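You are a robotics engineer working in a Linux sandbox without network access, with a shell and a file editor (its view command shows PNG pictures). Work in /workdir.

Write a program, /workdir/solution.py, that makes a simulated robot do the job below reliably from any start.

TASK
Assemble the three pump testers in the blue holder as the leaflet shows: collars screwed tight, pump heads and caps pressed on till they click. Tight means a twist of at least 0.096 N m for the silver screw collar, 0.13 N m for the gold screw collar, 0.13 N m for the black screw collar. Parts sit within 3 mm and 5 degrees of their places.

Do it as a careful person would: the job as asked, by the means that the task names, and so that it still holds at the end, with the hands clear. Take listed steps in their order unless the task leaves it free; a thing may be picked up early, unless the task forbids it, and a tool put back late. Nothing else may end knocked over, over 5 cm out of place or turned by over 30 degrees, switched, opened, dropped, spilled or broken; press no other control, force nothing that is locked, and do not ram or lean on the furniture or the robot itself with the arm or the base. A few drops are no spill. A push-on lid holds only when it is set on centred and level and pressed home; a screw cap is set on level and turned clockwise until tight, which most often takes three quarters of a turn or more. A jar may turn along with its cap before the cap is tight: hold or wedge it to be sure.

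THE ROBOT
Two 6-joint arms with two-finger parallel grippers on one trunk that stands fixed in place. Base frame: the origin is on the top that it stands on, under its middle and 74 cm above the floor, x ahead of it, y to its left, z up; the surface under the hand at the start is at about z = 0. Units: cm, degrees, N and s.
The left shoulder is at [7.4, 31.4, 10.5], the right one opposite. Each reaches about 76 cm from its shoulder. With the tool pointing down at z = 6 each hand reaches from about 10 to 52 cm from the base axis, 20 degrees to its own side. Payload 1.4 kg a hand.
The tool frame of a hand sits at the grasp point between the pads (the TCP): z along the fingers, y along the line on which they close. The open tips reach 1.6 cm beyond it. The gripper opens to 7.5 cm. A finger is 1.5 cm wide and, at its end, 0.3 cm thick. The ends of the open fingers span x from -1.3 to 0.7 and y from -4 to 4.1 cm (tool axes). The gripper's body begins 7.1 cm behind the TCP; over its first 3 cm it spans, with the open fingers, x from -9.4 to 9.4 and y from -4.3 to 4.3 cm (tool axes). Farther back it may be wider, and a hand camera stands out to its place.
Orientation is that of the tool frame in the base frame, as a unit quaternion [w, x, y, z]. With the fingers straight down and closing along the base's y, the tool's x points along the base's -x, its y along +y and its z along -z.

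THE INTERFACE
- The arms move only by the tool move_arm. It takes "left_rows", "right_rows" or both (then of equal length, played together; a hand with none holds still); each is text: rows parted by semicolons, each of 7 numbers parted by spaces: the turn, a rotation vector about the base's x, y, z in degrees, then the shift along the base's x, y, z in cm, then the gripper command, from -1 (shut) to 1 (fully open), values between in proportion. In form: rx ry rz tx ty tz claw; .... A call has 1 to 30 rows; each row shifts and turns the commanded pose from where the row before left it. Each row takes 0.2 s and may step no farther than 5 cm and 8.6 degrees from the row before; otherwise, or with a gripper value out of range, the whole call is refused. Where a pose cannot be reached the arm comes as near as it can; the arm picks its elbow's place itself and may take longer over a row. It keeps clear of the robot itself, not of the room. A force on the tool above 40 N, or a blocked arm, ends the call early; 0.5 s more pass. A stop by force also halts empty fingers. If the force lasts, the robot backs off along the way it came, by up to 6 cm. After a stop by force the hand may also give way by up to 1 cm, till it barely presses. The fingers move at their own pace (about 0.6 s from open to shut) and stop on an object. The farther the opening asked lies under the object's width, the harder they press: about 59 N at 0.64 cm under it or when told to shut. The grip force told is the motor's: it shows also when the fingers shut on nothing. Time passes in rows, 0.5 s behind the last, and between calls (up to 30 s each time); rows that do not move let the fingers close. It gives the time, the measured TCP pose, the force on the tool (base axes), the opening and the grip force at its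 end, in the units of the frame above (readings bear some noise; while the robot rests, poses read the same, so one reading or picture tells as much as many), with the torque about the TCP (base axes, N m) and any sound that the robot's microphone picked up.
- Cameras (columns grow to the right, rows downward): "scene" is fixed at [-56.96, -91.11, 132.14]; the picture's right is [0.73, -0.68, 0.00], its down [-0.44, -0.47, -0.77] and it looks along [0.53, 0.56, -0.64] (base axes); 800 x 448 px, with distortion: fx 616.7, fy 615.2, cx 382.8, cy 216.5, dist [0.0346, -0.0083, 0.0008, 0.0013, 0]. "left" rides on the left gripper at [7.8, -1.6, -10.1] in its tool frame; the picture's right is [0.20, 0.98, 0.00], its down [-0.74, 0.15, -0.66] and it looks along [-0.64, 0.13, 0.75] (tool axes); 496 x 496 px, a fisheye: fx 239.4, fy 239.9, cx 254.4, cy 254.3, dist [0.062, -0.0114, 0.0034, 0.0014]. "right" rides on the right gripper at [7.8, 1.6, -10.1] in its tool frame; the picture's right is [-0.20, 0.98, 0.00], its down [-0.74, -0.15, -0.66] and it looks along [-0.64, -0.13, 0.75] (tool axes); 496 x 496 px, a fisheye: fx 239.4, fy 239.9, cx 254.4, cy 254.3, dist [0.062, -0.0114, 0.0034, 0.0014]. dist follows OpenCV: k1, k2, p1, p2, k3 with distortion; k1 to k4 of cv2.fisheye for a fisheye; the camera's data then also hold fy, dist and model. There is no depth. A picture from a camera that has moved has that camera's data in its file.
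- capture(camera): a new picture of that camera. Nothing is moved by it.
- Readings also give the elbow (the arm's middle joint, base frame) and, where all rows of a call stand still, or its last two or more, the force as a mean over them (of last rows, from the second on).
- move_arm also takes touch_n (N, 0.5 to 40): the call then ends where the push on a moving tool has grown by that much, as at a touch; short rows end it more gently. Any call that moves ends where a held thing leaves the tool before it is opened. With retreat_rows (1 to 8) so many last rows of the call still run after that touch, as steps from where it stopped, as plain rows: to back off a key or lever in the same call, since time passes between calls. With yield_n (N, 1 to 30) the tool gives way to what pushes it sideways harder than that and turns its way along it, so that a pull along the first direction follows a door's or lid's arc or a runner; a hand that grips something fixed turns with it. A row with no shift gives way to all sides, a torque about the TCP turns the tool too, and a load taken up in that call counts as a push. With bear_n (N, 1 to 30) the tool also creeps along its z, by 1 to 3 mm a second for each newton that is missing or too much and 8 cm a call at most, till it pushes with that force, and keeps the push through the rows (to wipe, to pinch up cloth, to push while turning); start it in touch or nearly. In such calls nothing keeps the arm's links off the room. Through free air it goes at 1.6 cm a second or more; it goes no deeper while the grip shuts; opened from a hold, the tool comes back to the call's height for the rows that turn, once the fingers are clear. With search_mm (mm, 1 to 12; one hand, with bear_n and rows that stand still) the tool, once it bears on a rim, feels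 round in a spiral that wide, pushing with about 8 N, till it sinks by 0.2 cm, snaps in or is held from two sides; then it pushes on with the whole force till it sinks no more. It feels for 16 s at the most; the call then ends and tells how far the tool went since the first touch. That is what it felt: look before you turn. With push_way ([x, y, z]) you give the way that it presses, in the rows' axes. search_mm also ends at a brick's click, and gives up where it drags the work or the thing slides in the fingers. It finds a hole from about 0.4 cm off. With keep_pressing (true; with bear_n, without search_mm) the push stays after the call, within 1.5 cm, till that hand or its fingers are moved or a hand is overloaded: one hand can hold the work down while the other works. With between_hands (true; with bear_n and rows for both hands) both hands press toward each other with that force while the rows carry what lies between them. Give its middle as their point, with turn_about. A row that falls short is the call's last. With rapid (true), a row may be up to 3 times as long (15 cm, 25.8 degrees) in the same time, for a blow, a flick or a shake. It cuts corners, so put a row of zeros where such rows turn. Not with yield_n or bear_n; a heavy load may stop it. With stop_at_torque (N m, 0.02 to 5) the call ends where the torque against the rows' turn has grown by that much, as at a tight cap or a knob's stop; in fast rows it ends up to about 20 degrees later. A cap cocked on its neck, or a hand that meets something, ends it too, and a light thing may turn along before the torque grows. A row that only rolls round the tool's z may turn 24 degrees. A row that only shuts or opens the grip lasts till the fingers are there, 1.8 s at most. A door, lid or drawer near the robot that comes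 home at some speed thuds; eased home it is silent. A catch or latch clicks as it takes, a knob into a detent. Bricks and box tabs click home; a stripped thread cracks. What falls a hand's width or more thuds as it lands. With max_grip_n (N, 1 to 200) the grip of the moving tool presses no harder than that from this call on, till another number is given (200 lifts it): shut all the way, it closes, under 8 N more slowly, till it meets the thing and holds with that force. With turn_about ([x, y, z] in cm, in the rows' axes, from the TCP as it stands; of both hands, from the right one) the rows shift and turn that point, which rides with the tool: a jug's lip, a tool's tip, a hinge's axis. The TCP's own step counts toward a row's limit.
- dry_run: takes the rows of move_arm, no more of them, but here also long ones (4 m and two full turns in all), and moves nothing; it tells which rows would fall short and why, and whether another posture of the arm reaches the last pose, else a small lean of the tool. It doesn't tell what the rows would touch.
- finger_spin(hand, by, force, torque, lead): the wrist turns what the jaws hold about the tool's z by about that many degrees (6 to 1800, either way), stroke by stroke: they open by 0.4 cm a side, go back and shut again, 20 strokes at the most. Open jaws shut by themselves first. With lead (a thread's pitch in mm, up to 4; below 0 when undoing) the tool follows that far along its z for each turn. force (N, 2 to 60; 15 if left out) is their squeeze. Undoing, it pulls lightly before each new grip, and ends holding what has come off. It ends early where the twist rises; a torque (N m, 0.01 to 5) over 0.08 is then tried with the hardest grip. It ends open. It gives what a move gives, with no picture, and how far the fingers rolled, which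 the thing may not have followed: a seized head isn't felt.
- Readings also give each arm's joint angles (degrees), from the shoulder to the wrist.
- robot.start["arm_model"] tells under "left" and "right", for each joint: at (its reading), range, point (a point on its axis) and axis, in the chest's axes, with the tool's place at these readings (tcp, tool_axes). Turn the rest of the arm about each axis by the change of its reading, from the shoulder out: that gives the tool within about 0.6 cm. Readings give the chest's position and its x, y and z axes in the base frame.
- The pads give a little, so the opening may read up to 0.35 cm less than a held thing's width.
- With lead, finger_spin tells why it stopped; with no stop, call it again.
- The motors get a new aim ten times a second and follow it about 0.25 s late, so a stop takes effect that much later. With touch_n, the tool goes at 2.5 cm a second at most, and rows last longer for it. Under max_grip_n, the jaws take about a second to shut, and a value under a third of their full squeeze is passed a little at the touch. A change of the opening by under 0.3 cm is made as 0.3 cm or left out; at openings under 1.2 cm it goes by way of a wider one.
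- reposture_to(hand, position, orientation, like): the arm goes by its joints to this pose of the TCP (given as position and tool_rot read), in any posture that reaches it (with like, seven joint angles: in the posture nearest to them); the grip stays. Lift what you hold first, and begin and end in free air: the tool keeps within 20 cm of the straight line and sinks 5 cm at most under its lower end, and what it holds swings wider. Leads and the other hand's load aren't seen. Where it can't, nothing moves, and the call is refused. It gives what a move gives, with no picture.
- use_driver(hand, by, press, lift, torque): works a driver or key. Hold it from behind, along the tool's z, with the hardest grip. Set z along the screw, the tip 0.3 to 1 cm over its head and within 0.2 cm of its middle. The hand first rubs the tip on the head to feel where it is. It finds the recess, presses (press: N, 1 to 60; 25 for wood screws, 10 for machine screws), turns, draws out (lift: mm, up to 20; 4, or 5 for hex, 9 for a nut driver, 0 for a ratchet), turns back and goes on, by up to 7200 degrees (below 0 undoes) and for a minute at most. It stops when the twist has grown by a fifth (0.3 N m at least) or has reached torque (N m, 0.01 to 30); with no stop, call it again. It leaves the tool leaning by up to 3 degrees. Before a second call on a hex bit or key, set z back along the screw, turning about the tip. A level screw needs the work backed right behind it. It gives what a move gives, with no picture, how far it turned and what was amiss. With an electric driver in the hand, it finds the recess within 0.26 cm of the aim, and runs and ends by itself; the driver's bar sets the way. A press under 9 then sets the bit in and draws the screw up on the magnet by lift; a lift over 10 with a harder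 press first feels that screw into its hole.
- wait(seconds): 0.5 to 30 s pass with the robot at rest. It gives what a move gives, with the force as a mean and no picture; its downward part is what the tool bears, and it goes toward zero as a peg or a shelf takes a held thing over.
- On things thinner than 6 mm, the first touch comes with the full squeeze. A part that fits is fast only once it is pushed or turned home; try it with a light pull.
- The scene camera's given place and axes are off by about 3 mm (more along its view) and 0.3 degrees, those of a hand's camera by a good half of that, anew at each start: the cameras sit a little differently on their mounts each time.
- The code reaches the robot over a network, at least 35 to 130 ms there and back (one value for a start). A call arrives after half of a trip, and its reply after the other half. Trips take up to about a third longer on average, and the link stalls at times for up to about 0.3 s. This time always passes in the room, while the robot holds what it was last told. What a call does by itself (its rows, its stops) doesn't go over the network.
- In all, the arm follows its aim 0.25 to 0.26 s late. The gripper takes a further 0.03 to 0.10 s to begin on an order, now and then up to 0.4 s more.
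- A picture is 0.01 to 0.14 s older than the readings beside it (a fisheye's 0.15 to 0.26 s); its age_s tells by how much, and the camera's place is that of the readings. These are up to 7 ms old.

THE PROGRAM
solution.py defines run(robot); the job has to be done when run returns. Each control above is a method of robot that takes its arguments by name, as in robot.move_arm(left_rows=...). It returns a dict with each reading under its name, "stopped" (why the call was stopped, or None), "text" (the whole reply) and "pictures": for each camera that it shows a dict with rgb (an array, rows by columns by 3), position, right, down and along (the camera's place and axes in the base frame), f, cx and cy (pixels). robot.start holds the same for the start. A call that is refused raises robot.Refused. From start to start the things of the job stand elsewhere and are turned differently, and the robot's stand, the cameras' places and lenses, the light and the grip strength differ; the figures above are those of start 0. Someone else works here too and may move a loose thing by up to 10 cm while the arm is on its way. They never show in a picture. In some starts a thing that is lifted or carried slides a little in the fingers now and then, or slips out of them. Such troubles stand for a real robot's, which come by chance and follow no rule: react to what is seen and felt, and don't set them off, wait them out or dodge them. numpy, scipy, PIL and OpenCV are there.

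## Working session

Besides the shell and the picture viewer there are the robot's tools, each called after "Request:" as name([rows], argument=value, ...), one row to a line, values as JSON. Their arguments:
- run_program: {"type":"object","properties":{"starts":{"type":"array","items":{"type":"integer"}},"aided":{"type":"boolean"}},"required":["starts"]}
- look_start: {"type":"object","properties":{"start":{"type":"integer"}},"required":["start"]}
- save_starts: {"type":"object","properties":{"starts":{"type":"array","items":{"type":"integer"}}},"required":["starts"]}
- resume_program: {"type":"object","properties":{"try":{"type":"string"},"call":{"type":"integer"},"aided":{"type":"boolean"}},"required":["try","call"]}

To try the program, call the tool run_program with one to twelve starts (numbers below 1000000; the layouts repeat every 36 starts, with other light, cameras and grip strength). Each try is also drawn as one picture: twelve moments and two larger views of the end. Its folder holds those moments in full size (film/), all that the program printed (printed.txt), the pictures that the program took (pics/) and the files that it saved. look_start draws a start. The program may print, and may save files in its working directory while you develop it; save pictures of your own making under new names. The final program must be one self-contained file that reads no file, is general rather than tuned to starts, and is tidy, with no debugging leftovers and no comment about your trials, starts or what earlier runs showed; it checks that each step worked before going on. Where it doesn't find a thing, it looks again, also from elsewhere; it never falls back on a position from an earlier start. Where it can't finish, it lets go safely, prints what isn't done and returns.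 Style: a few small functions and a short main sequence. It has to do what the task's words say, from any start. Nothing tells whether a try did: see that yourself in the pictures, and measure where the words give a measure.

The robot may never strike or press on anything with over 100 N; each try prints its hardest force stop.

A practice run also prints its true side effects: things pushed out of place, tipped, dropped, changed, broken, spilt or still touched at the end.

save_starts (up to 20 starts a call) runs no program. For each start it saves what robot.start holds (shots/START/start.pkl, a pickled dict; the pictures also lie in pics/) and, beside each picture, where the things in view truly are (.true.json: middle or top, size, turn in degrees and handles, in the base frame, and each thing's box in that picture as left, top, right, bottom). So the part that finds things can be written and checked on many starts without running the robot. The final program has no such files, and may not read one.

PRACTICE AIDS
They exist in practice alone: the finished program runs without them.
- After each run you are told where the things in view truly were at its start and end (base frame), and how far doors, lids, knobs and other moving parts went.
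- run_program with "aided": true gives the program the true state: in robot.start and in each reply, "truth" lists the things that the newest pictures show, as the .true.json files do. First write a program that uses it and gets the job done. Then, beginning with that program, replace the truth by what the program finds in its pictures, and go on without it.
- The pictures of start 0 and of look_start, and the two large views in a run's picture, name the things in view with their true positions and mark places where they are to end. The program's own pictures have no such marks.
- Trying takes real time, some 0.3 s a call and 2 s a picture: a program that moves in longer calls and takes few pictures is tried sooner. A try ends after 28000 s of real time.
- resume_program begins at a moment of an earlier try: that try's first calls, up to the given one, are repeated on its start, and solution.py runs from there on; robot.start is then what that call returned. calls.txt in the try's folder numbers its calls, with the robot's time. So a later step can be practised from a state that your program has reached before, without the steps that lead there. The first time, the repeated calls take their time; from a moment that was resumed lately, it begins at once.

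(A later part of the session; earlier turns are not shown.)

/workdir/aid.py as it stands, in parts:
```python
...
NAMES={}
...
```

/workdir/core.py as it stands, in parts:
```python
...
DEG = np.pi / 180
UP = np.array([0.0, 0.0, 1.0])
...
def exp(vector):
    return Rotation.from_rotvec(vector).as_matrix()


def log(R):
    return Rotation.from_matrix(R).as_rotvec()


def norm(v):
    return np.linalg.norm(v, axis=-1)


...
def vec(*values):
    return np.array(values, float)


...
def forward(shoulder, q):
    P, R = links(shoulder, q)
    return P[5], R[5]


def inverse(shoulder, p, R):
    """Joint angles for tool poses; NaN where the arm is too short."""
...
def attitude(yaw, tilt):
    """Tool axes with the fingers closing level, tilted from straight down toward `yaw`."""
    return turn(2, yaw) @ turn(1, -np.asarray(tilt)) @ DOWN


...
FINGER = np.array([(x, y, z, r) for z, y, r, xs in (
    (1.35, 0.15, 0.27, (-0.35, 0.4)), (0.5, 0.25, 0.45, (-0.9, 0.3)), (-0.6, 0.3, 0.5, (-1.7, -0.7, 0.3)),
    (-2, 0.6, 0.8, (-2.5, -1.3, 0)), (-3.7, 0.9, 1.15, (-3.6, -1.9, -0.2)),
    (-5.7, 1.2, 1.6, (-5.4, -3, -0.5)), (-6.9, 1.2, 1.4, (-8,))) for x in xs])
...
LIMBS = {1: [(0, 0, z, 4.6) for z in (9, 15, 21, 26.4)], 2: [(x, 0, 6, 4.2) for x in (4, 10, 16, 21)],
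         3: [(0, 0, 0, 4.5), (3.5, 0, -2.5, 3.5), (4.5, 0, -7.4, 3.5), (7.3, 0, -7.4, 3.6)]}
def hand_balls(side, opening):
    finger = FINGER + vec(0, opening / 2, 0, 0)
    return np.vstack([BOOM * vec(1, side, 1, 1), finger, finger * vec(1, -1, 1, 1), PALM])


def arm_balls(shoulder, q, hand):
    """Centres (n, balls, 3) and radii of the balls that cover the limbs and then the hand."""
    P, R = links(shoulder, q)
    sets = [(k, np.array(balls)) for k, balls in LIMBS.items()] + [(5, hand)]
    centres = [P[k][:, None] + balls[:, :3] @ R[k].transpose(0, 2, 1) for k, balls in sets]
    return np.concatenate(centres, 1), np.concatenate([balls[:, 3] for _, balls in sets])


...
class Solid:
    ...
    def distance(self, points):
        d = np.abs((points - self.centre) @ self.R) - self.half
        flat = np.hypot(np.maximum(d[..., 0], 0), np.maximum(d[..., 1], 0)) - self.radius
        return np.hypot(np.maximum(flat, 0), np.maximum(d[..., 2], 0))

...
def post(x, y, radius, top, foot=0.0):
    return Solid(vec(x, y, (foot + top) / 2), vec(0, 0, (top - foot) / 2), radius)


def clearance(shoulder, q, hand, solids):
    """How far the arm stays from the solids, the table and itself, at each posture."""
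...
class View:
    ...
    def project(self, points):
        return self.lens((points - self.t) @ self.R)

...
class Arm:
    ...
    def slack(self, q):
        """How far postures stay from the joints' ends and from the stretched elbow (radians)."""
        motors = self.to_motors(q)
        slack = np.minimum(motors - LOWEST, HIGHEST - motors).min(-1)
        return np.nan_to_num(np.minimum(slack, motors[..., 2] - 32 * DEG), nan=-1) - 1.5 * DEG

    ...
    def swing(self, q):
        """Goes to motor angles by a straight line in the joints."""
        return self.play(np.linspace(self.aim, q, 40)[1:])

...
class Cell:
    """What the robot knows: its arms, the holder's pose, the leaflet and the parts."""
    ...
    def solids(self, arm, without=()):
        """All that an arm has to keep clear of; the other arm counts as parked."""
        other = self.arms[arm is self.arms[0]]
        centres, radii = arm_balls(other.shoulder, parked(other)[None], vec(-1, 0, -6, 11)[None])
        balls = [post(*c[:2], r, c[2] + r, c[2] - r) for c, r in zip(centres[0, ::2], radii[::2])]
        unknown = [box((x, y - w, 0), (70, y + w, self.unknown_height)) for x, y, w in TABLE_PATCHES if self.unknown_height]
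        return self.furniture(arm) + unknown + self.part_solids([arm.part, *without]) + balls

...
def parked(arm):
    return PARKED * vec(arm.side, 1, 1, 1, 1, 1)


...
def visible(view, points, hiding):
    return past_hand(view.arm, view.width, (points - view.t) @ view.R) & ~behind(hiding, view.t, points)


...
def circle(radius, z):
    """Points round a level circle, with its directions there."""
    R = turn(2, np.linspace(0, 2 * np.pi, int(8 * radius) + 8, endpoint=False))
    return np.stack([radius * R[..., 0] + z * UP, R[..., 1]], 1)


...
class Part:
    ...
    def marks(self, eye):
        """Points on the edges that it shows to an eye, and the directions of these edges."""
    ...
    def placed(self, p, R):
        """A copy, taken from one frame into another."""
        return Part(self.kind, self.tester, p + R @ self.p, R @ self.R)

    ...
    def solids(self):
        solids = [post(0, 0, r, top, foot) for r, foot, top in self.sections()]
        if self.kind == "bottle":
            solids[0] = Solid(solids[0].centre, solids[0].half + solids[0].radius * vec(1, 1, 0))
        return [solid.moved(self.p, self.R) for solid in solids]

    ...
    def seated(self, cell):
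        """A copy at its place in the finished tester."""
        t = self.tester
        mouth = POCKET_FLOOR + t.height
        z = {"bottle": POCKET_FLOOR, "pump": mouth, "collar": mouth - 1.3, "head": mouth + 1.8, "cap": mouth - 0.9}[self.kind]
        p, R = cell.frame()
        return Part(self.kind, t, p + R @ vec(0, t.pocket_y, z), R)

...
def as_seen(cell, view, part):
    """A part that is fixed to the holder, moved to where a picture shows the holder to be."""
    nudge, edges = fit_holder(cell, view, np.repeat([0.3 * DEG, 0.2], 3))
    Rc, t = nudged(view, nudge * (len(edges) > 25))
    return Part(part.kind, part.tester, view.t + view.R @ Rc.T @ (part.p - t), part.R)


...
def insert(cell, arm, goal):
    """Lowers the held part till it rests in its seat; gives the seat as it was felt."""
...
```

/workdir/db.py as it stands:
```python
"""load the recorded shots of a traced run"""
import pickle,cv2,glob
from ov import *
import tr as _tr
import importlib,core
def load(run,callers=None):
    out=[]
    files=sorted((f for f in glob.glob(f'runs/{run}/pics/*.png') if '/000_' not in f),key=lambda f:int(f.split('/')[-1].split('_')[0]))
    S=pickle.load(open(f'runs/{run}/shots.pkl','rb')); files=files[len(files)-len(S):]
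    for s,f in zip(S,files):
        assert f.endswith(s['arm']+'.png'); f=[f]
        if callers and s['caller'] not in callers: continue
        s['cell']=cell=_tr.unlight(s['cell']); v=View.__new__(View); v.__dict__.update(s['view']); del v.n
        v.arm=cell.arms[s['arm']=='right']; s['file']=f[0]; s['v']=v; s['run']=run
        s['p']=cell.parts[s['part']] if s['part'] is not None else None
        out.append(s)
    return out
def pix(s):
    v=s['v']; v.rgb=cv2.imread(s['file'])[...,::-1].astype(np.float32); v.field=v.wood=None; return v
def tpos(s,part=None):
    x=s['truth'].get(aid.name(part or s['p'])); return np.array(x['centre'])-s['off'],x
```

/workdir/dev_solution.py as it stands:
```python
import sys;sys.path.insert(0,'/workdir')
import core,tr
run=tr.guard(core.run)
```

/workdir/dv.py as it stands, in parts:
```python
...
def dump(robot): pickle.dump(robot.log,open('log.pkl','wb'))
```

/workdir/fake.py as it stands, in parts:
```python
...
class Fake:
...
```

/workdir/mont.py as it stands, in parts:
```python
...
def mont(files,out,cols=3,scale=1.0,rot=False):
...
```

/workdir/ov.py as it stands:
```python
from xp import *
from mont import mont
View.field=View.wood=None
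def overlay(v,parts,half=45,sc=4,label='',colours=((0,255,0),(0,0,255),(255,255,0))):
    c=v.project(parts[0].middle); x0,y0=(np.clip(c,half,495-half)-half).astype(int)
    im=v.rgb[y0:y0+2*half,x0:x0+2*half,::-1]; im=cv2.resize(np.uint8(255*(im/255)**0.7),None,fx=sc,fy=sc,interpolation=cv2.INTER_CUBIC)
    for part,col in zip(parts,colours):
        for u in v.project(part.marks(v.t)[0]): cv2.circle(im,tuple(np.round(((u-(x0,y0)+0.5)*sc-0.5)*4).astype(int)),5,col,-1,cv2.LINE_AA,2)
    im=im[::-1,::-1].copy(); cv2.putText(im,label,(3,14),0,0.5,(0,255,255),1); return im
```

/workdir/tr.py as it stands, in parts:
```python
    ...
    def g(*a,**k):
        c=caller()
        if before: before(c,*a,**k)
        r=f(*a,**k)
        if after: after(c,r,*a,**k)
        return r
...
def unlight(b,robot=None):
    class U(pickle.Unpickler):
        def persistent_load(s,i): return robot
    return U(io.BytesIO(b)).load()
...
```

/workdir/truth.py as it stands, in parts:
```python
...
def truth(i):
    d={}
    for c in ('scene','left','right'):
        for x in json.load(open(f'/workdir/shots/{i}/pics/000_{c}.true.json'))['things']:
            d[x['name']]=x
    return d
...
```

```bash
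cd /workdir; cat > k4.py <<'E'
import sys
from db import *
ims=[]
for a in sys.argv[1:]:
    run,n=a.split(':')
    for s in load(run):
        if s['n']==int(n):
            v=pix(s); c=s['cell']; p=s['p']; g=p.seated(c); d=as_seen(c,v,g).p-g.p
            st=[x.placed(d,np.eye(3)) for x in c.parts if x.tester is p.tester and x.done][::-1]
            cc=v.project(g.p+UP*(1 if p.kind!='pump' else 0)); half=48; sc=5
            x0,y0=(np.clip(cc,half,495-half)-half).astype(int)
            im=v.rgb[y0:y0+2*half,x0:x0+2*half,::-1]; im=cv2.resize(np.uint8(255*(im/255)**0.7),None,fx=sc,fy=sc,interpolation=cv2.INTER_CUBIC)
            for part,col in zip([p]+st,((0,255,0),(0,0,255),(255,255,0),(255,0,255),(0,255,255))):
                m=part.marks(v.t)[0]; m=m[visible(v,m,[s_ for x in [p]+st if x is not part for s_ in x.solids() if x.kind!='cap'])]
                for u in v.project(m): cv2.circle(im,tuple(np.round(((u-(x0,y0)+0.5)*sc-0.5)*4).astype(int)),5,col,-1,cv2.LINE_AA,2)
            im=im[::-1,::-1].copy(); cv2.putText(im,a,(3,14),0,0.5,(0,255,255),1); ims.append(im)
mont(ims,'v/a.png',cols=3)
E
python3 k4.py 023_start8:878 023_start19:745 023_start8:239 023_start19:522 023_start8:532 023_start19:259
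```

```text
(no output)
```

View /workdir/v/a.png

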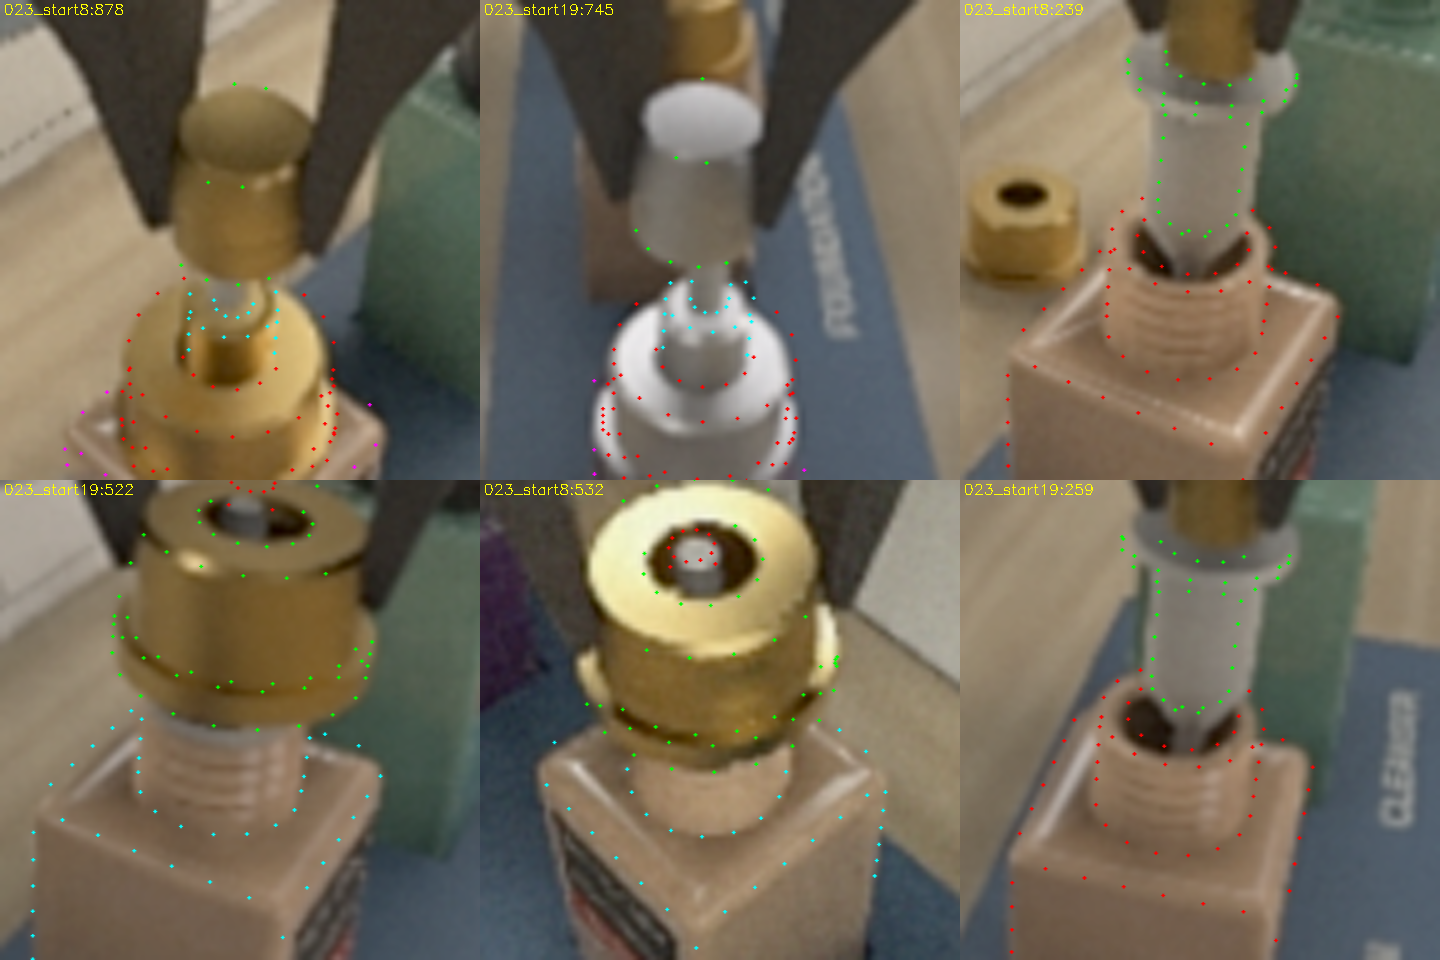

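```bash
cd /workdir; cat truth.py; ls shots | tr '\n' ' '; cat > k5.py <<'E'
from core import *
import aid,truth,fake
for i in range(36):
    T=truth.things(i) if hasattr(truth,'things') else None
    break
E
grep -n "dry_run" *.py | head; awk -F'[][ ]' '$2>=950 && $2<=959' runs/023_start8/trace.txt | cut -c1-260
```

```text
import json,pickle
def truth(i):
    d={}
    for c in ('scene','left','right'):
        for x in json.load(open(f'/workdir/shots/{i}/pics/000_{c}.true.json'))['things']:
            d[x['name']]=x
    return d
def start(i): return pickle.load(open(f'/workdir/shots/{i}/start.pkl','rb'))
0 1 10 11 12 13 14 15 16 17 18 19 2 20 21 22 23 24 25 26 27 28 29 3 30 31 32 33 34 35 4 5 6 7 8 9 [950 1677] look seat right
[950 1677]   as_seen confirm shift [-0.06  0.02 -0.09] edges 91 
[950 1677]   fit confirm foundation head score 0.43 paint 0.61 moved [-0.01 -0.01 -0.33] rot [0. 0. 0.] T-B [-0.15  0.01  0.42] (along 0.15 across -0.03) tilt 0/0
[950 1677] DONE foundation head hops 1 time 73 T-B [-0.1  0.   0. ] tilt 0/0
[950 1677] PICK serum head left at [12.5  33.38  0.8 ] grasp 0 pitch -20 spin 75 score 0.53  T-B [-0.02 -0.1   0.  ] tilt 0/0
[951 1682]    travel right [ 18.65 -47.73  21.08] miss [ 0.85 -0.37 -0.74] q [-57.79 -43.48 118.71  53.09  86.79  -2.6 ]
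[952 1685]    travel left [12.58 33.67  5.95] miss [-0.18 -0.72 -0.13] q [ 54.71 -16.31 138.58  72.2   95.38 -18.4 ]
[954 1686] look approach left
[954 1686]   fit locate serum head score 0.47 paint 0.78 moved [-0.05 -0.11  0.  ] rot [0. 0. 0.] T-B [0.02 0.01 0.  ] (along -0.01 across -0.02) tilt 0/0
[955 1689]    settle approach [12.53 33.57  5.95] miss [-0.02 -0.14 -0.19] rot [-0.06  0.04  0.11] lines 1 bias [-0.    0.14  0.16 -0.45  0.12 -0.13]
[956 1690]   !! left hand out of reach, approached as far as the arm can: row 5 (row 5: the arm would meet the robot's body; short by 1.0 cm and 2.0 degrees) | stopped: None
[957 1691]   !! left hand out of reach, approached as far as the arm can: row 1 (row 1: the arm would meet the robot's body; short by 1.0 cm and 2.0 degrees) | stopped: None
[958 1692]   !! left hand out of reach, approached as far as the arm can: row 1 (row 1: the arm would meet the robot's body; short by 1.2 cm and 2.0 degrees) | stopped: None
[958 1692]    settle approach [12.53 33.57  1.95] miss [ 0.01 -0.18 -0.99] rot [ 0.01 -0.42 -0.19] lines 3 bias [-0.28  1.35  1.66 -1.95  0.6   0.04]
[958 1692] Trying again: the fingers are held up on their way to the serum head.
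[959 1693]   !! left hand out of reach, approached as far as the arm can: row 1 (row 1: the arm would meet the robot's body; short by 0.4 cm and 1.0 degrees) | stopped: None
[959 1693]    push back_off f 0 at [12.53 33.75  2.93] miss [-0. -0.  0.] rot [0. 0. 0.] F [-0.8 -0.2  1.5] w 2.73 
```

```bash
cd /workdir; cat > k5.py <<'E'
from core import *
import aid,truth,fake
np.set_printoptions(precision=2,suppress=True,linewidth=200)
out=[]
for i in range(36):
    T=truth.truth(i); r=fake.Fake(i); c=Cell(r)
    for n,x in T.items():
        if n in aid.NAMES.values():
            for a in c.arms:
                d=norm(np.array(x['centre'][:2])-vec(7.4,31.4*a.side))
                if d<9.5: out.append((round(d,1),i,n,x['centre']))
            d=norm(np.array(x['centre'][:2]))
            if d<12: out.append((round(d,1),i,'TRUNK '+n,x['centre']))
for o in sorted(out): print(o)
E
python3 k5.py | sed 's/np.float64//' | head -50; python3 - <<'E'
import sys; sys.path.insert(0,'/workdir')
from db import *
import os; os.chdir('/workdir')
d=dv.load('runs/023_start8/ck_950.pkl'); c=_tr.unlight(d['cell']) if 0 else __import__('tr').unlight(d['cell'])
a=c.arms[0]; print(a.shoulder,a.calibration[:6]/DEG,d['off'])
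E
```

```text
((6.7), 8, 'silver pump head', [13.8, 33.4, 0.8])
((6.8), 28, 'silver pump head', [14.1, 32.3, 0.8])
((7.2), 31, 'black pump head', [12.9, 26.7, 0.8])
((7.3), 34, 'TRUNK black pump head', [7.1, 1.7, 0.8])
((8.3), 25, 'black pump head', [14.2, 26.7, 0.8])
((8.5), 6, 'foundation tester bottle', [15.7, -29.5, 4.6])
((8.7), 6, 'black pump head', [13.2, 24.9, 0.8])
((8.7), 26, 'silver pump head', [11.4, 23.7, 0.8])
((9.5), 22, 'TRUNK serum tester bottle', [7.9, -5.2, 4.1])
((9.6), 25, 'TRUNK serum tester bottle', [7.0, -6.5, 4.1])
((9.7), 31, 'TRUNK gold screw collar', [6.6, -7.1, 0.9])
((9.8), 10, 'TRUNK gold rimmed cap', [9.2, 3.5, 1.6])
((10.0), 30, 'TRUNK serum tester bottle', [2.8, -9.6, 4.1])
((10.1), 11, 'TRUNK silver rimmed cap', [8.8, 4.9, 1.4])
((10.7), 34, 'TRUNK silver rimmed cap', [7.0, 8.1, 1.4])
((10.8), 5, 'TRUNK silver pump head', [6.7, 8.5, 0.8])
((11.4), 27, 'TRUNK black screw collar', [10.1, -5.3, 0.9])
((11.5), 25, 'TRUNK black rimmed cap', [11.5, 0.4, 1.8])
((11.9), 32, 'TRUNK silver screw collar', [11.7, -1.9, 0.9])
[ 5.75 30.02 10.62] [ 0.09  0.12 -0.13  1.63  0.74 -0.91] [1.32 0.12 0.  ]
```

```bash
cd /workdir; cat > solution.py <<'E'
import sys;sys.path.insert(0,'/workdir')
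from core import *
import pickle
def run(robot):
    cell=Cell(robot); A=cell.arms; out=[]
    for arm in A: arm.opening=3; arm.swing(arm.aim - vec(0, 28, 0, 0, 0, 0) * DEG)
    for arm in A: arm.swing(parked(arm))
    rng=np.random.default_rng(1); arm=A[0]; hand=hand_balls(1,3); N=60000
    r,b,z,yaw,tilt=rng.uniform((5.5,-1.9,0.8,-2,-0.7),(15,1.9,9,2,1.0),(N,5)).T
    p=np.c_[r*np.cos(b),r*np.sin(b),z]+vec(6,30,0); R=attitude(b+yaw,tilt); q=inverse(arm.nominal,p,R)
    ok=(arm.slack(q)>0); p,R,q=p[ok],R[ok],q[ok]
    c=clearance(arm.nominal,q,hand,[]); ok=(c>-1)&(c<3.5); p,R,q,c=p[ok],R[ok],q[ok],c[ok]; print(len(p))
    for k in range(min(len(p),700)):
        P,RR=forward(arm.nominal,np.array([arm.aim,(arm.aim+q[k])/2,q[k]-vec(0,0.2,0,0,0,0),q[k]]))
        steps=np.c_[log(RR[1:]@RR[:-1].transpose(0,2,1))/DEG,np.diff(P,axis=0)]
        t=robot.dry_run(left_rows=';'.join(' '.join('%.4f'%v for v in (*s,-0.2)) for s in steps))['text']
        out.append((q[k],c[k],t))
    pickle.dump(out,open('exp.pkl','wb'))
E
```

```text
(no output)
```

Request:
run_program(starts=[8], aided=true)

```text
start 8: the program ran to its end; ended at 84 s after 704 calls; force stops 0; side effects: none; picture: runs/026_start8/film.png
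truly, at the start (base frame, cm): serum tester bottle middle [23.7, -30.2, 4.1], turned 106.0 degrees; short dip tube pump middle [38.0, 23.0, 8.5], turned -90.0 degrees; foundation tester bottle middle [24.4, -15.4, 4.6], turned 154.0 degrees; medium dip tube pump middle [38.0, 35.0, 8.0], turned -90.0 degrees; cleanser tester bottle middle [16.4, -46.8, 5.3], turned 94.0 degrees; long dip tube pump middle [38.0, 29.0, 7.3], turned -90.0 degrees; silver screw collar middle [19.0, -36.6, 0.9], turned 144.0 degrees; silver pump head middle [13.8, 33.4, 0.8], turned 65.0 degrees; silver rimmed cap middle [21.6, 14.8, 1.4], turned -132.0 degrees; gold screw collar middle [40.0, -10.9, 0.9], turned 102.0 degrees; gold pump head middle [13.1, 21.5, 0.8], turned 108.0 degrees; gold rimmed cap middle [14.9, 0.9, 1.6], turned -13.0 degrees; black screw collar middle [15.9, -11.7, 0.9], turned -18.0 degrees; black pump head middle [23.4, 32.3, 0.8], turned -111.0 degrees; black rimmed cap middle [31.9, -39.1, 1.8], turned 144.0 degrees; tester leaflet middle [54.1, -23.4, 13.3], turned -90.0 degrees
truly, at the end (base frame, cm): serum tester bottle middle [23.7, -30.2, 4.1], turned 106.0 degrees; short dip tube pump middle [38.0, 23.0, 8.5], turned -90.0 degrees; foundation tester bottle middle [24.4, -15.4, 4.6], turned 154.0 degrees; medium dip tube pump middle [38.0, 35.0, 8.0], turned -90.0 degrees; cleanser tester bottle middle [16.4, -46.8, 5.3], turned 94.0 degrees; long dip tube pump middle [38.0, 29.0, 7.3], turned -90.0 degrees; silver screw collar middle [19.0, -36.6, 0.9], turned 144.0 degrees; silver pump head middle [13.8, 33.4, 0.8], turned 65.0 degrees; silver rimmed cap middle [21.6, 14.8, 1.4], turned -132.0 degrees; gold screw collar middle [40.0, -10.9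, 0.9], turned 102.0 degrees; gold pump head middle [13.1, 21.5, 0.8], turned 108.0 degrees; gold rimmed cap middle [14.9, 0.9, 1.6], turned -13.0 degrees; black screw collar middle [15.9, -11.7, 0.9], turned -18.0 degrees; black pump head middle [23.4, 32.3, 0.8], turned -111.0 degrees; black rimmed cap middle [31.9, -39.1, 1.8], turned 144.0 degrees; tester leaflet middle [54.1, -23.4, 13.3], turned -90.0 degrees
21739
```

```bash
cd /workdir; cp dev_solution.py solution.py; cat > k6.py <<'E'
from core import *
import pickle,re,collections
np.set_printoptions(precision=1,suppress=True,linewidth=200)
o=pickle.load(open('runs/026_start8/exp.pkl','rb'))
C=collections.Counter(re.sub(r'-?\d+\.\d+','#',t)[:260] for _,_,t in o)
for t,n in C.most_common(8): print(n,t)
q=np.array([x[0] for x in o]); c=np.array([x[1] for x in o]); bad=np.array(['row 3' in x[2] for x in o])
for lo in np.arange(-1,3.5,0.5): m=(c>=lo)&(c<lo+.5); print(lo,m.sum(),bad[m].sum())
p,R=forward(np.zeros(3)+10.5*UP,q)
for i in np.argsort(-c*bad)[:25]: print('%.2f'%c[i],q[i]/DEG,'r %.1f z %.1f'%(norm(p[i,:2]),p[i,2]),re.findall(r'row 3[^)]*',o[i][2])[-1][:110])
E
python3 k6.py
```

```text
290 every row is in reach
163 left hand would fall short: row 2, 3 (row 2: the arm would meet the robot's body; short by # cm and # degrees; no clear posture reaches the last pose from here; it does with the tool turned by [#, #, #] degrees about the base axes)
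151 left hand would fall short: row 2, 3 (row 2: the arm would meet the robot's body; short by # cm and # degrees; no clear posture reaches the last pose from here)
39 left hand would fall short: row 3 (row 3: the arm would meet the robot's body; short by # cm and # degrees; no clear posture reaches the last pose from here; it does with the tool turned by [#, #, #] degrees about the base axes)
26 left hand would fall short: row 3 (row 3: the arm would meet the robot's body; short by # cm and # degrees; no clear posture reaches the last pose from here)
13 left hand would fall short: row 2, 3 (row 2: the arm would meet the robot's body; short by # cm and # degrees; another posture of the arm reaches the last pose)
10 left hand would fall short: row 1, 2, 3 (row 1: the arm would meet the robot's body; short by # cm and # degrees; no clear posture reaches the last pose from here)
6 left hand would fall short: row 1, 2, 3 (row 1: the arm would meet the robot's body; short by # cm and # degrees; no clear posture reaches the last pose from here; it does with the tool turned by [#, #, #] degrees about the base axes)
-1.0 75 5
-0.5 104 2
0.0 88 3
0.5 88 6
1.0 84 11
1.5 81 12
2.0 60 11
2.5 48 7
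3.0 72 9
3.28 [-101.9    5.1  123.2   85.3   92.9   -4.3] r 10.4 z 8.8 row 3 (row 3: the arm would meet the robot's body; short by 1.6 cm and 12.0 degrees; no clear posture reaches 
3.25 [ 29.4  -0.1 136.   71.7  75.4  25.8] r 11.0 z 4.9 row 3 (row 3: the arm would meet the robot's body; short by 0.8 cm and 5.0 degrees; no clear posture reaches t
3.24 [ 54.  -13.  146.5  59.7  71.1  54.1] r 13.6 z 2.9 row 3 (row 3: the arm would meet the robot's body; short by 1.1 cm and 6.0 degrees; no clear posture reaches t
3.15 [133.   -8.4 135.9  75.9 103.7 -28.6] r 10.4 z 6.8 row 3 (row 3: the arm would meet the robot's body; short by 0.8 cm and 6.0 degrees; no clear posture reaches t
3.11 [121.8   7.6 128.8  78.   96.9  -9.9] r 10.1 z 5.9 row 3 (row 3: the arm would meet the robot's body; short by 1.6 cm and 11.0 degrees; no clear posture reaches 
3.09 [112.  -25.1 148.1  61.6 100.4 -66. ] r 13.0 z 3.3 row 3 (row 3: the arm would meet the robot's body; short by 1.6 cm and 8.0 degrees; no clear posture reaches t
3.02 [  83.   -27.4  147.2   64.7   77.1 -109.4] r 13.7 z 2.4 row 3 (row 3: the arm would meet the robot's body; short by 1.6 cm and 6.0 degrees; no clear posture reaches t
3.02 [ 75.4 -33.2 141.7  71.4  95.   88.9] r 13.0 z 6.2 row 3 (row 3: the arm would meet the robot's body; short by 0.5 cm and 3.0 degrees; no clear posture reaches t
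3.00 [114.5 -20.3 146.3  57.2  95.2 -58.4] r 13.6 z 2.3 row 3 (row 3: the arm would meet the robot's body; short by 0.9 cm and 4.0 degrees; no clear posture reaches t
2.96 [-73.4   9.2 128.2  79.   96.7  -9. ] r 9.9 z 6.0 row 3 (row 3: the arm would meet the robot's body; short by 1.7 cm and 11.0 degrees; no clear posture reaches 
2.94 [ 92.2 -29.4 138.6  78.4 108.3 112.9] r 12.7 z 6.7 row 3 (row 3: the arm would meet the robot's body; short by 0.7 cm and 4.0 degrees; no clear posture reaches t
2.82 [-95.6   5.5 130.4  65.1  94.  -10.1] r 13.4 z 2.6 row 3 (row 3: the arm would meet the robot's body; short by 0.8 cm and 4.0 degrees; no clear posture reaches t
2.77 [115.8 -31.1 147.1  67.2 112.3  98.7] r 12.5 z 3.3 row 3 (row 3: the arm would meet the robot's body; short by 1.5 cm and 7.0 degrees; no clear posture reaches t
2.72 [108.1 -32.6 148.5  61.5  79.6 -76.1] r 12.5 z 2.9 row 3 (row 3: the arm would meet the robot's body; short by 1.8 cm and 8.0 degrees; no clear posture reaches t
2.71 [-85.3 -21.1 148.9  59.9  79.1  54.6] r 12.0 z 2.4 row 3 (row 3: the arm would meet the robot's body; short by 1.9 cm and 10.0 degrees; no clear posture reaches 
2.53 [ 93.9  -6.3 142.2  61.3 103.  -35.9] r 12.0 z 2.4 row 3 (row 3: the arm would meet the robot's body; short by 1.5 cm and 8.0 degrees; no clear posture reaches t
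2.46 [ 99.5 -37.  142.7  65.7  82.5 -41. ] r 11.7 z 6.2 row 3 (row 3: the arm would meet the robot's body; short by 1.4 cm and 8.0 degrees; no clear posture reaches t
2.45 [-79.4  -1.7 142.6  64.   74.3  30.2] r 10.6 z 2.6 row 3 (row 3: the arm would meet the robot's body; short by 0.7 cm and 4.0 degrees; no clear posture reaches t
2.39 [-105.4   -4.4  142.7   72.3   66.1   34.5] r 11.2 z 5.8 row 3 (row 3: the arm would meet the robot's body; short by 1.2 cm and 11.0 degrees; no clear posture reaches 
2.24 [128.8 -31.7 145.8  67.5  94.6 -71.1] r 12.2 z 4.8 row 3 (row 3: the arm would meet the robot's body; short by 1.5 cm and 9.0 degrees; no clear posture reaches t
2.21 [ 87.  -11.5 144.1  67.1 104.8 -35.5] r 10.3 z 3.9 row 3 (row 3: the arm would meet the robot's body; short by 1.6 cm and 11.0 degrees; no clear posture reaches 
2.15 [-77.5 -24.1 141.9  69.8  83.6  39.8] r 10.3 z 5.5 row 3 (row 3: the arm would meet the robot's body; short by 0.7 cm and 5.0 degrees; no clear posture reaches t
2.10 [131.7  -9.  145.9  58.6 107.6 -47.4] r 13.0 z 2.1 row 3 (row 3: the arm would meet the robot's body; short by 1.7 cm and 9.0 degrees; no clear posture reaches t
2.07 [ 41.3 -33.7 151.3  62.4  91.8  87.8] r 12.3 z 2.3 row 3 (row 3: the arm would meet the robot's body; short by 0.3 cm and 1.0 degrees; no clear posture reaches t
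2.07 [ 88.9 -36.3 152.9  64.6 141.6  91.6] r 14.8 z 5.0 row 3 (row 3: the arm would meet the robot's body; short by 2.3 cm and 11.0 degrees; no clear posture reaches 
```

```bash
cd /workdir; cat > k6.py <<'E'
from core import *
import pickle,re,collections
np.set_printoptions(precision=1,suppress=True,linewidth=200)
o=pickle.load(open('runs/026_start8/exp.pkl','rb'))
q=np.array([x[0] for x in o]); c=np.array([x[1] for x in o]); bad=np.array(['every row' not in x[2] and 'another posture' not in x[2] for x in o])
for lo in np.arange(-1,3.5,0.5): m=(c>=lo)&(c<lo+.5); print(lo,m.sum(),bad[m].sum())
sh=vec(0,0,10.5); hand=hand_balls(1,3)
C,rad=arm_balls(sh,q,hand); limbs=sum(map(len,LIMBS.values()))
feat={}
col=post(0,0,5,14); feat['col']=(col.distance(C[:,limbs:])-rad[limbs:]).min(1)
for name,idx in (('upper',slice(0,4)),('fore',slice(4,8))):
    for n2,j in (('wrist',slice(8,12)),('boom',slice(12,16)),('finger',slice(16,16+2*len(FINGER))),('palm',slice(16+2*len(FINGER),None))):
        feat[name+n2]=(norm(C[:,j,None]-C[:,None,idx])-rad[j,None]-rad[idx]).min((1,2))
for n2,j in (('wrist',slice(8,12)),('boom',slice(12,16)),('finger',slice(16,16+2*len(FINGER))),('palm',slice(16+2*len(FINGER),None))): feat['col'+n2]=(col.distance(C[:,j])-rad[j]).min(1)
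for k,f in feat.items():
    print(k,'ok pct',np.percentile(f[~bad],[0,2,10,50]),'bad pct',np.percentile(f[bad],[10,50,90,100]))
m=bad&(c>0.8)
p,R=forward(sh,q)
print(' '.join(feat))
for i in np.flatnonzero(m)[:28]: print(np.array([f[i] for f in feat.values()]),q[i,1:]/DEG)
E
python3 k6.py
```

```text
-1.0 75 70
-0.5 104 88
0.0 88 70
0.5 88 56
1.0 84 39
1.5 81 31
2.0 60 19
2.5 48 8
3.0 72 14
col ok pct [-0.9 -0.   0.9  2.5] bad pct [-0.6  0.6  2.9  5.8]
upperwrist ok pct [ 6.4  7.3  8.4 11.4] bad pct [ 7.5 10.  12.2 14.9]
upperboom ok pct [-2.2 -1.7 -0.8  5.4] bad pct [-1.5  4.2  9.6 13.8]
upperfinger ok pct [3.8 4.5 5.6 8. ] bad pct [ 4.8  7.3  9.6 12.3]
upperpalm ok pct [3.1 3.9 4.8 6.8] bad pct [ 3.9  5.8  8.2 11.3]
forewrist ok pct [-5.2 -5.2 -5.2 -5.2] bad pct [-5.2 -5.2 -5.2 -5.2]
foreboom ok pct [6.  6.3 6.8 8.1] bad pct [ 6.9  7.9 10.2 11.1]
forefinger ok pct [ 9.5 10.5 11.8 13.4] bad pct [11.7 13.5 14.2 14.6]
forepalm ok pct [2.  2.1 2.3 2.9] bad pct [2.4 2.9 3.3 3.7]
colwrist ok pct [ 6.7  7.9  9.6 12.6] bad pct [ 7.8 10.6 15.1 21.7]
colboom ok pct [-0.9  0.2  1.6  5.3] bad pct [ 0.1  3.7  6.9 11.2]
colfinger ok pct [-0.1  0.6  1.6  3.4] bad pct [-0.3  1.4  4.5  8.5]
colpalm ok pct [-0.1  1.   1.6  3.4] bad pct [-0.2  1.5  6.  12. ]
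col upperwrist upperboom upperfinger upperpalm forewrist foreboom forefinger forepalm colwrist colboom colfinger colpalm
[ 2.9 13.6 -1.   8.1  7.9 -5.2  7.2 13.6  2.6 18.1  4.5  2.9  8.2] [ 12.6 129.7  75.1  92.8  -3.7]
[ 1.9 10.1  1.8  7.2  5.9 -5.2  7.5 13.9  3.  11.6  2.1  1.9  2.3] [-19.7 144.4  67.   81.3  36. ]
[ 4.3 10.7  5.7  9.3  7.9 -5.2  7.7 14.1  3.2 13.5  6.3  4.3  4.9] [ -6.3 142.2  61.3 103.  -35.9]
[ 1.4  8.1  7.5  8.   6.  -5.2  7.6 13.7  3.   8.6  5.2  1.8  1.4] [-32.3 150.8  66.2  76.2  71.1]
[ 1.2  8.2  9.   7.5  5.8 -5.2 10.7 10.8  2.6  8.   4.7  2.   1.2] [-32.8 150.4  70.9 131.1 102.8]
[ 1.6 12.4 -1.5  9.1  8.2 -5.2  7.7 14.   3.  15.4  1.6  5.9  6.1] [-19.2 135.8  66.2  89.   19.4]
[ 1.1  9.6  3.2  6.4  5.  -5.2  7.2 13.6  2.9 10.6  3.6  1.1  1.3] [-21.9 145.8  69.6  77.4  42. ]
[ 1.7  7.4  6.2  9.6  7.5 -5.2  9.2 13.9  3.5  8.9  2.3  2.3  1.7] [-41.  153.1  56.   80.  -39.6]
[ 2.3  7.7  6.3  9.4  7.3 -5.2  7.5 14.   3.3  9.4  5.   2.7  2.3] [-17.2 152.1  58.   70.7  55.4]
[ 3.  13.9  0.5  6.9  6.9 -5.2  6.9 13.3  2.4 17.9  6.2  3.   7.8] [  9.2 128.2  79.   96.7  -9. ]
[ 0.9 10.4  1.7  6.1  4.9 -5.2  7.6 13.7  2.8 11.   1.7  0.9  0.9] [-33.5 143.4  71.   89.2  38.5]
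[ 1.1  7.9  7.4  8.6  6.6 -5.2  8.5 13.8  3.2  8.8  4.1  1.6  1.1] [-33.3 151.4  62.6  88.4  66.3]
[ 3.8  8.2 11.6 11.3  8.3 -5.2 10.8 12.7  3.4  9.9  7.7  4.5  3.8] [-30.7 150.6  55.1  64.8 -78.6]
[ 2.3 11.3  1.9  8.6  7.4 -5.2  7.5 13.9  3.1 14.7  3.9  2.3  4.7] [  4.2 140.3  65.2 102.6 -21. ]
[ 3.7 12.3  0.6  7.2  6.5 -5.2  7.1 13.5  2.8 15.4  4.2  3.7  5.4] [ -0.1 136.   71.7  75.4  25.8]
[ 1.7  7.  10.  10.2  7.1 -5.2 10.7 12.4  3.3  8.2  5.2  2.6  1.7] [-39.3 154.4  57.2  62.3 -73.8]
[ 1.   9.9  2.7  6.9  5.6 -5.2  7.3 13.8  2.9 11.8  3.8  1.   2.1] [ -9.4 144.8  68.2 102.8 -26.7]
[ 3.1 13.1 -0.4  7.9  7.5 -5.2  7.3 13.7  2.7 17.1  4.1  3.1  7.3] [  5.  131.9  73.2  95.2  -8.9]
[ 1.   8.   5.8  8.4  6.5 -5.2  8.7 14.   3.3  9.1  2.6  1.3  1. ] [-37.8 151.2  60.8  84.9 -41. ]
[ 3.   9.2 13.1  8.3  6.9 -5.2 10.4 12.8  3.1 10.5 10.1  3.5  3. ] [ -27.4  147.2   64.7   77.1 -109.4]
[ 1.1 10.7  2.2  6.4  5.3 -5.2  7.1 13.5  2.8 12.7  4.3  1.1  2.6] [ -4.4 142.5  70.9 103.9 -23.5]
[ 1.1 10.3  1.3  6.8  5.6 -5.2  7.8 13.8  2.9 11.2  1.1  1.5  1.5] [-34.8 143.7  69.   89.1 -24.3]
[ 2.1  8.   9.6  9.5  7.  -5.2  9.2 13.5  3.2  8.9  6.2  2.6  2.1] [-33.7 151.3  62.4  91.8  87.8]
[ 2.2  8.4 10.9  9.2  7.2 -5.2 10.1 12.9  3.1  9.3  7.2  2.7  2.2] [-34.  149.8  63.9  75.8 -88.8]
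[ 2.   9.1  3.5  9.4  7.6 -5.2  8.2 14.4  3.4 11.2  2.   2.9  3.1] [-19.8 147.6  58.6  84.5  40.9]
[ 0.8 10.8  7.   5.4  4.3 -5.2  7.6 13.5  2.6 11.2  6.4  0.8  0.9] [-31.8 142.   74.4  95.4 -48.7]
[ 1.2 10.   9.1  6.9  5.4 -5.2  9.1 12.6  2.7 10.   6.6  1.6  1.2] [-38.  144.6  73.7  97.2  92.2]
[ 1.1 11.3  1.   6.4  5.5 -5.2  7.9 13.4  2.8 12.3  1.1  1.6  1.9] [-42.2 140.2  71.4  98.2  37.2]
```

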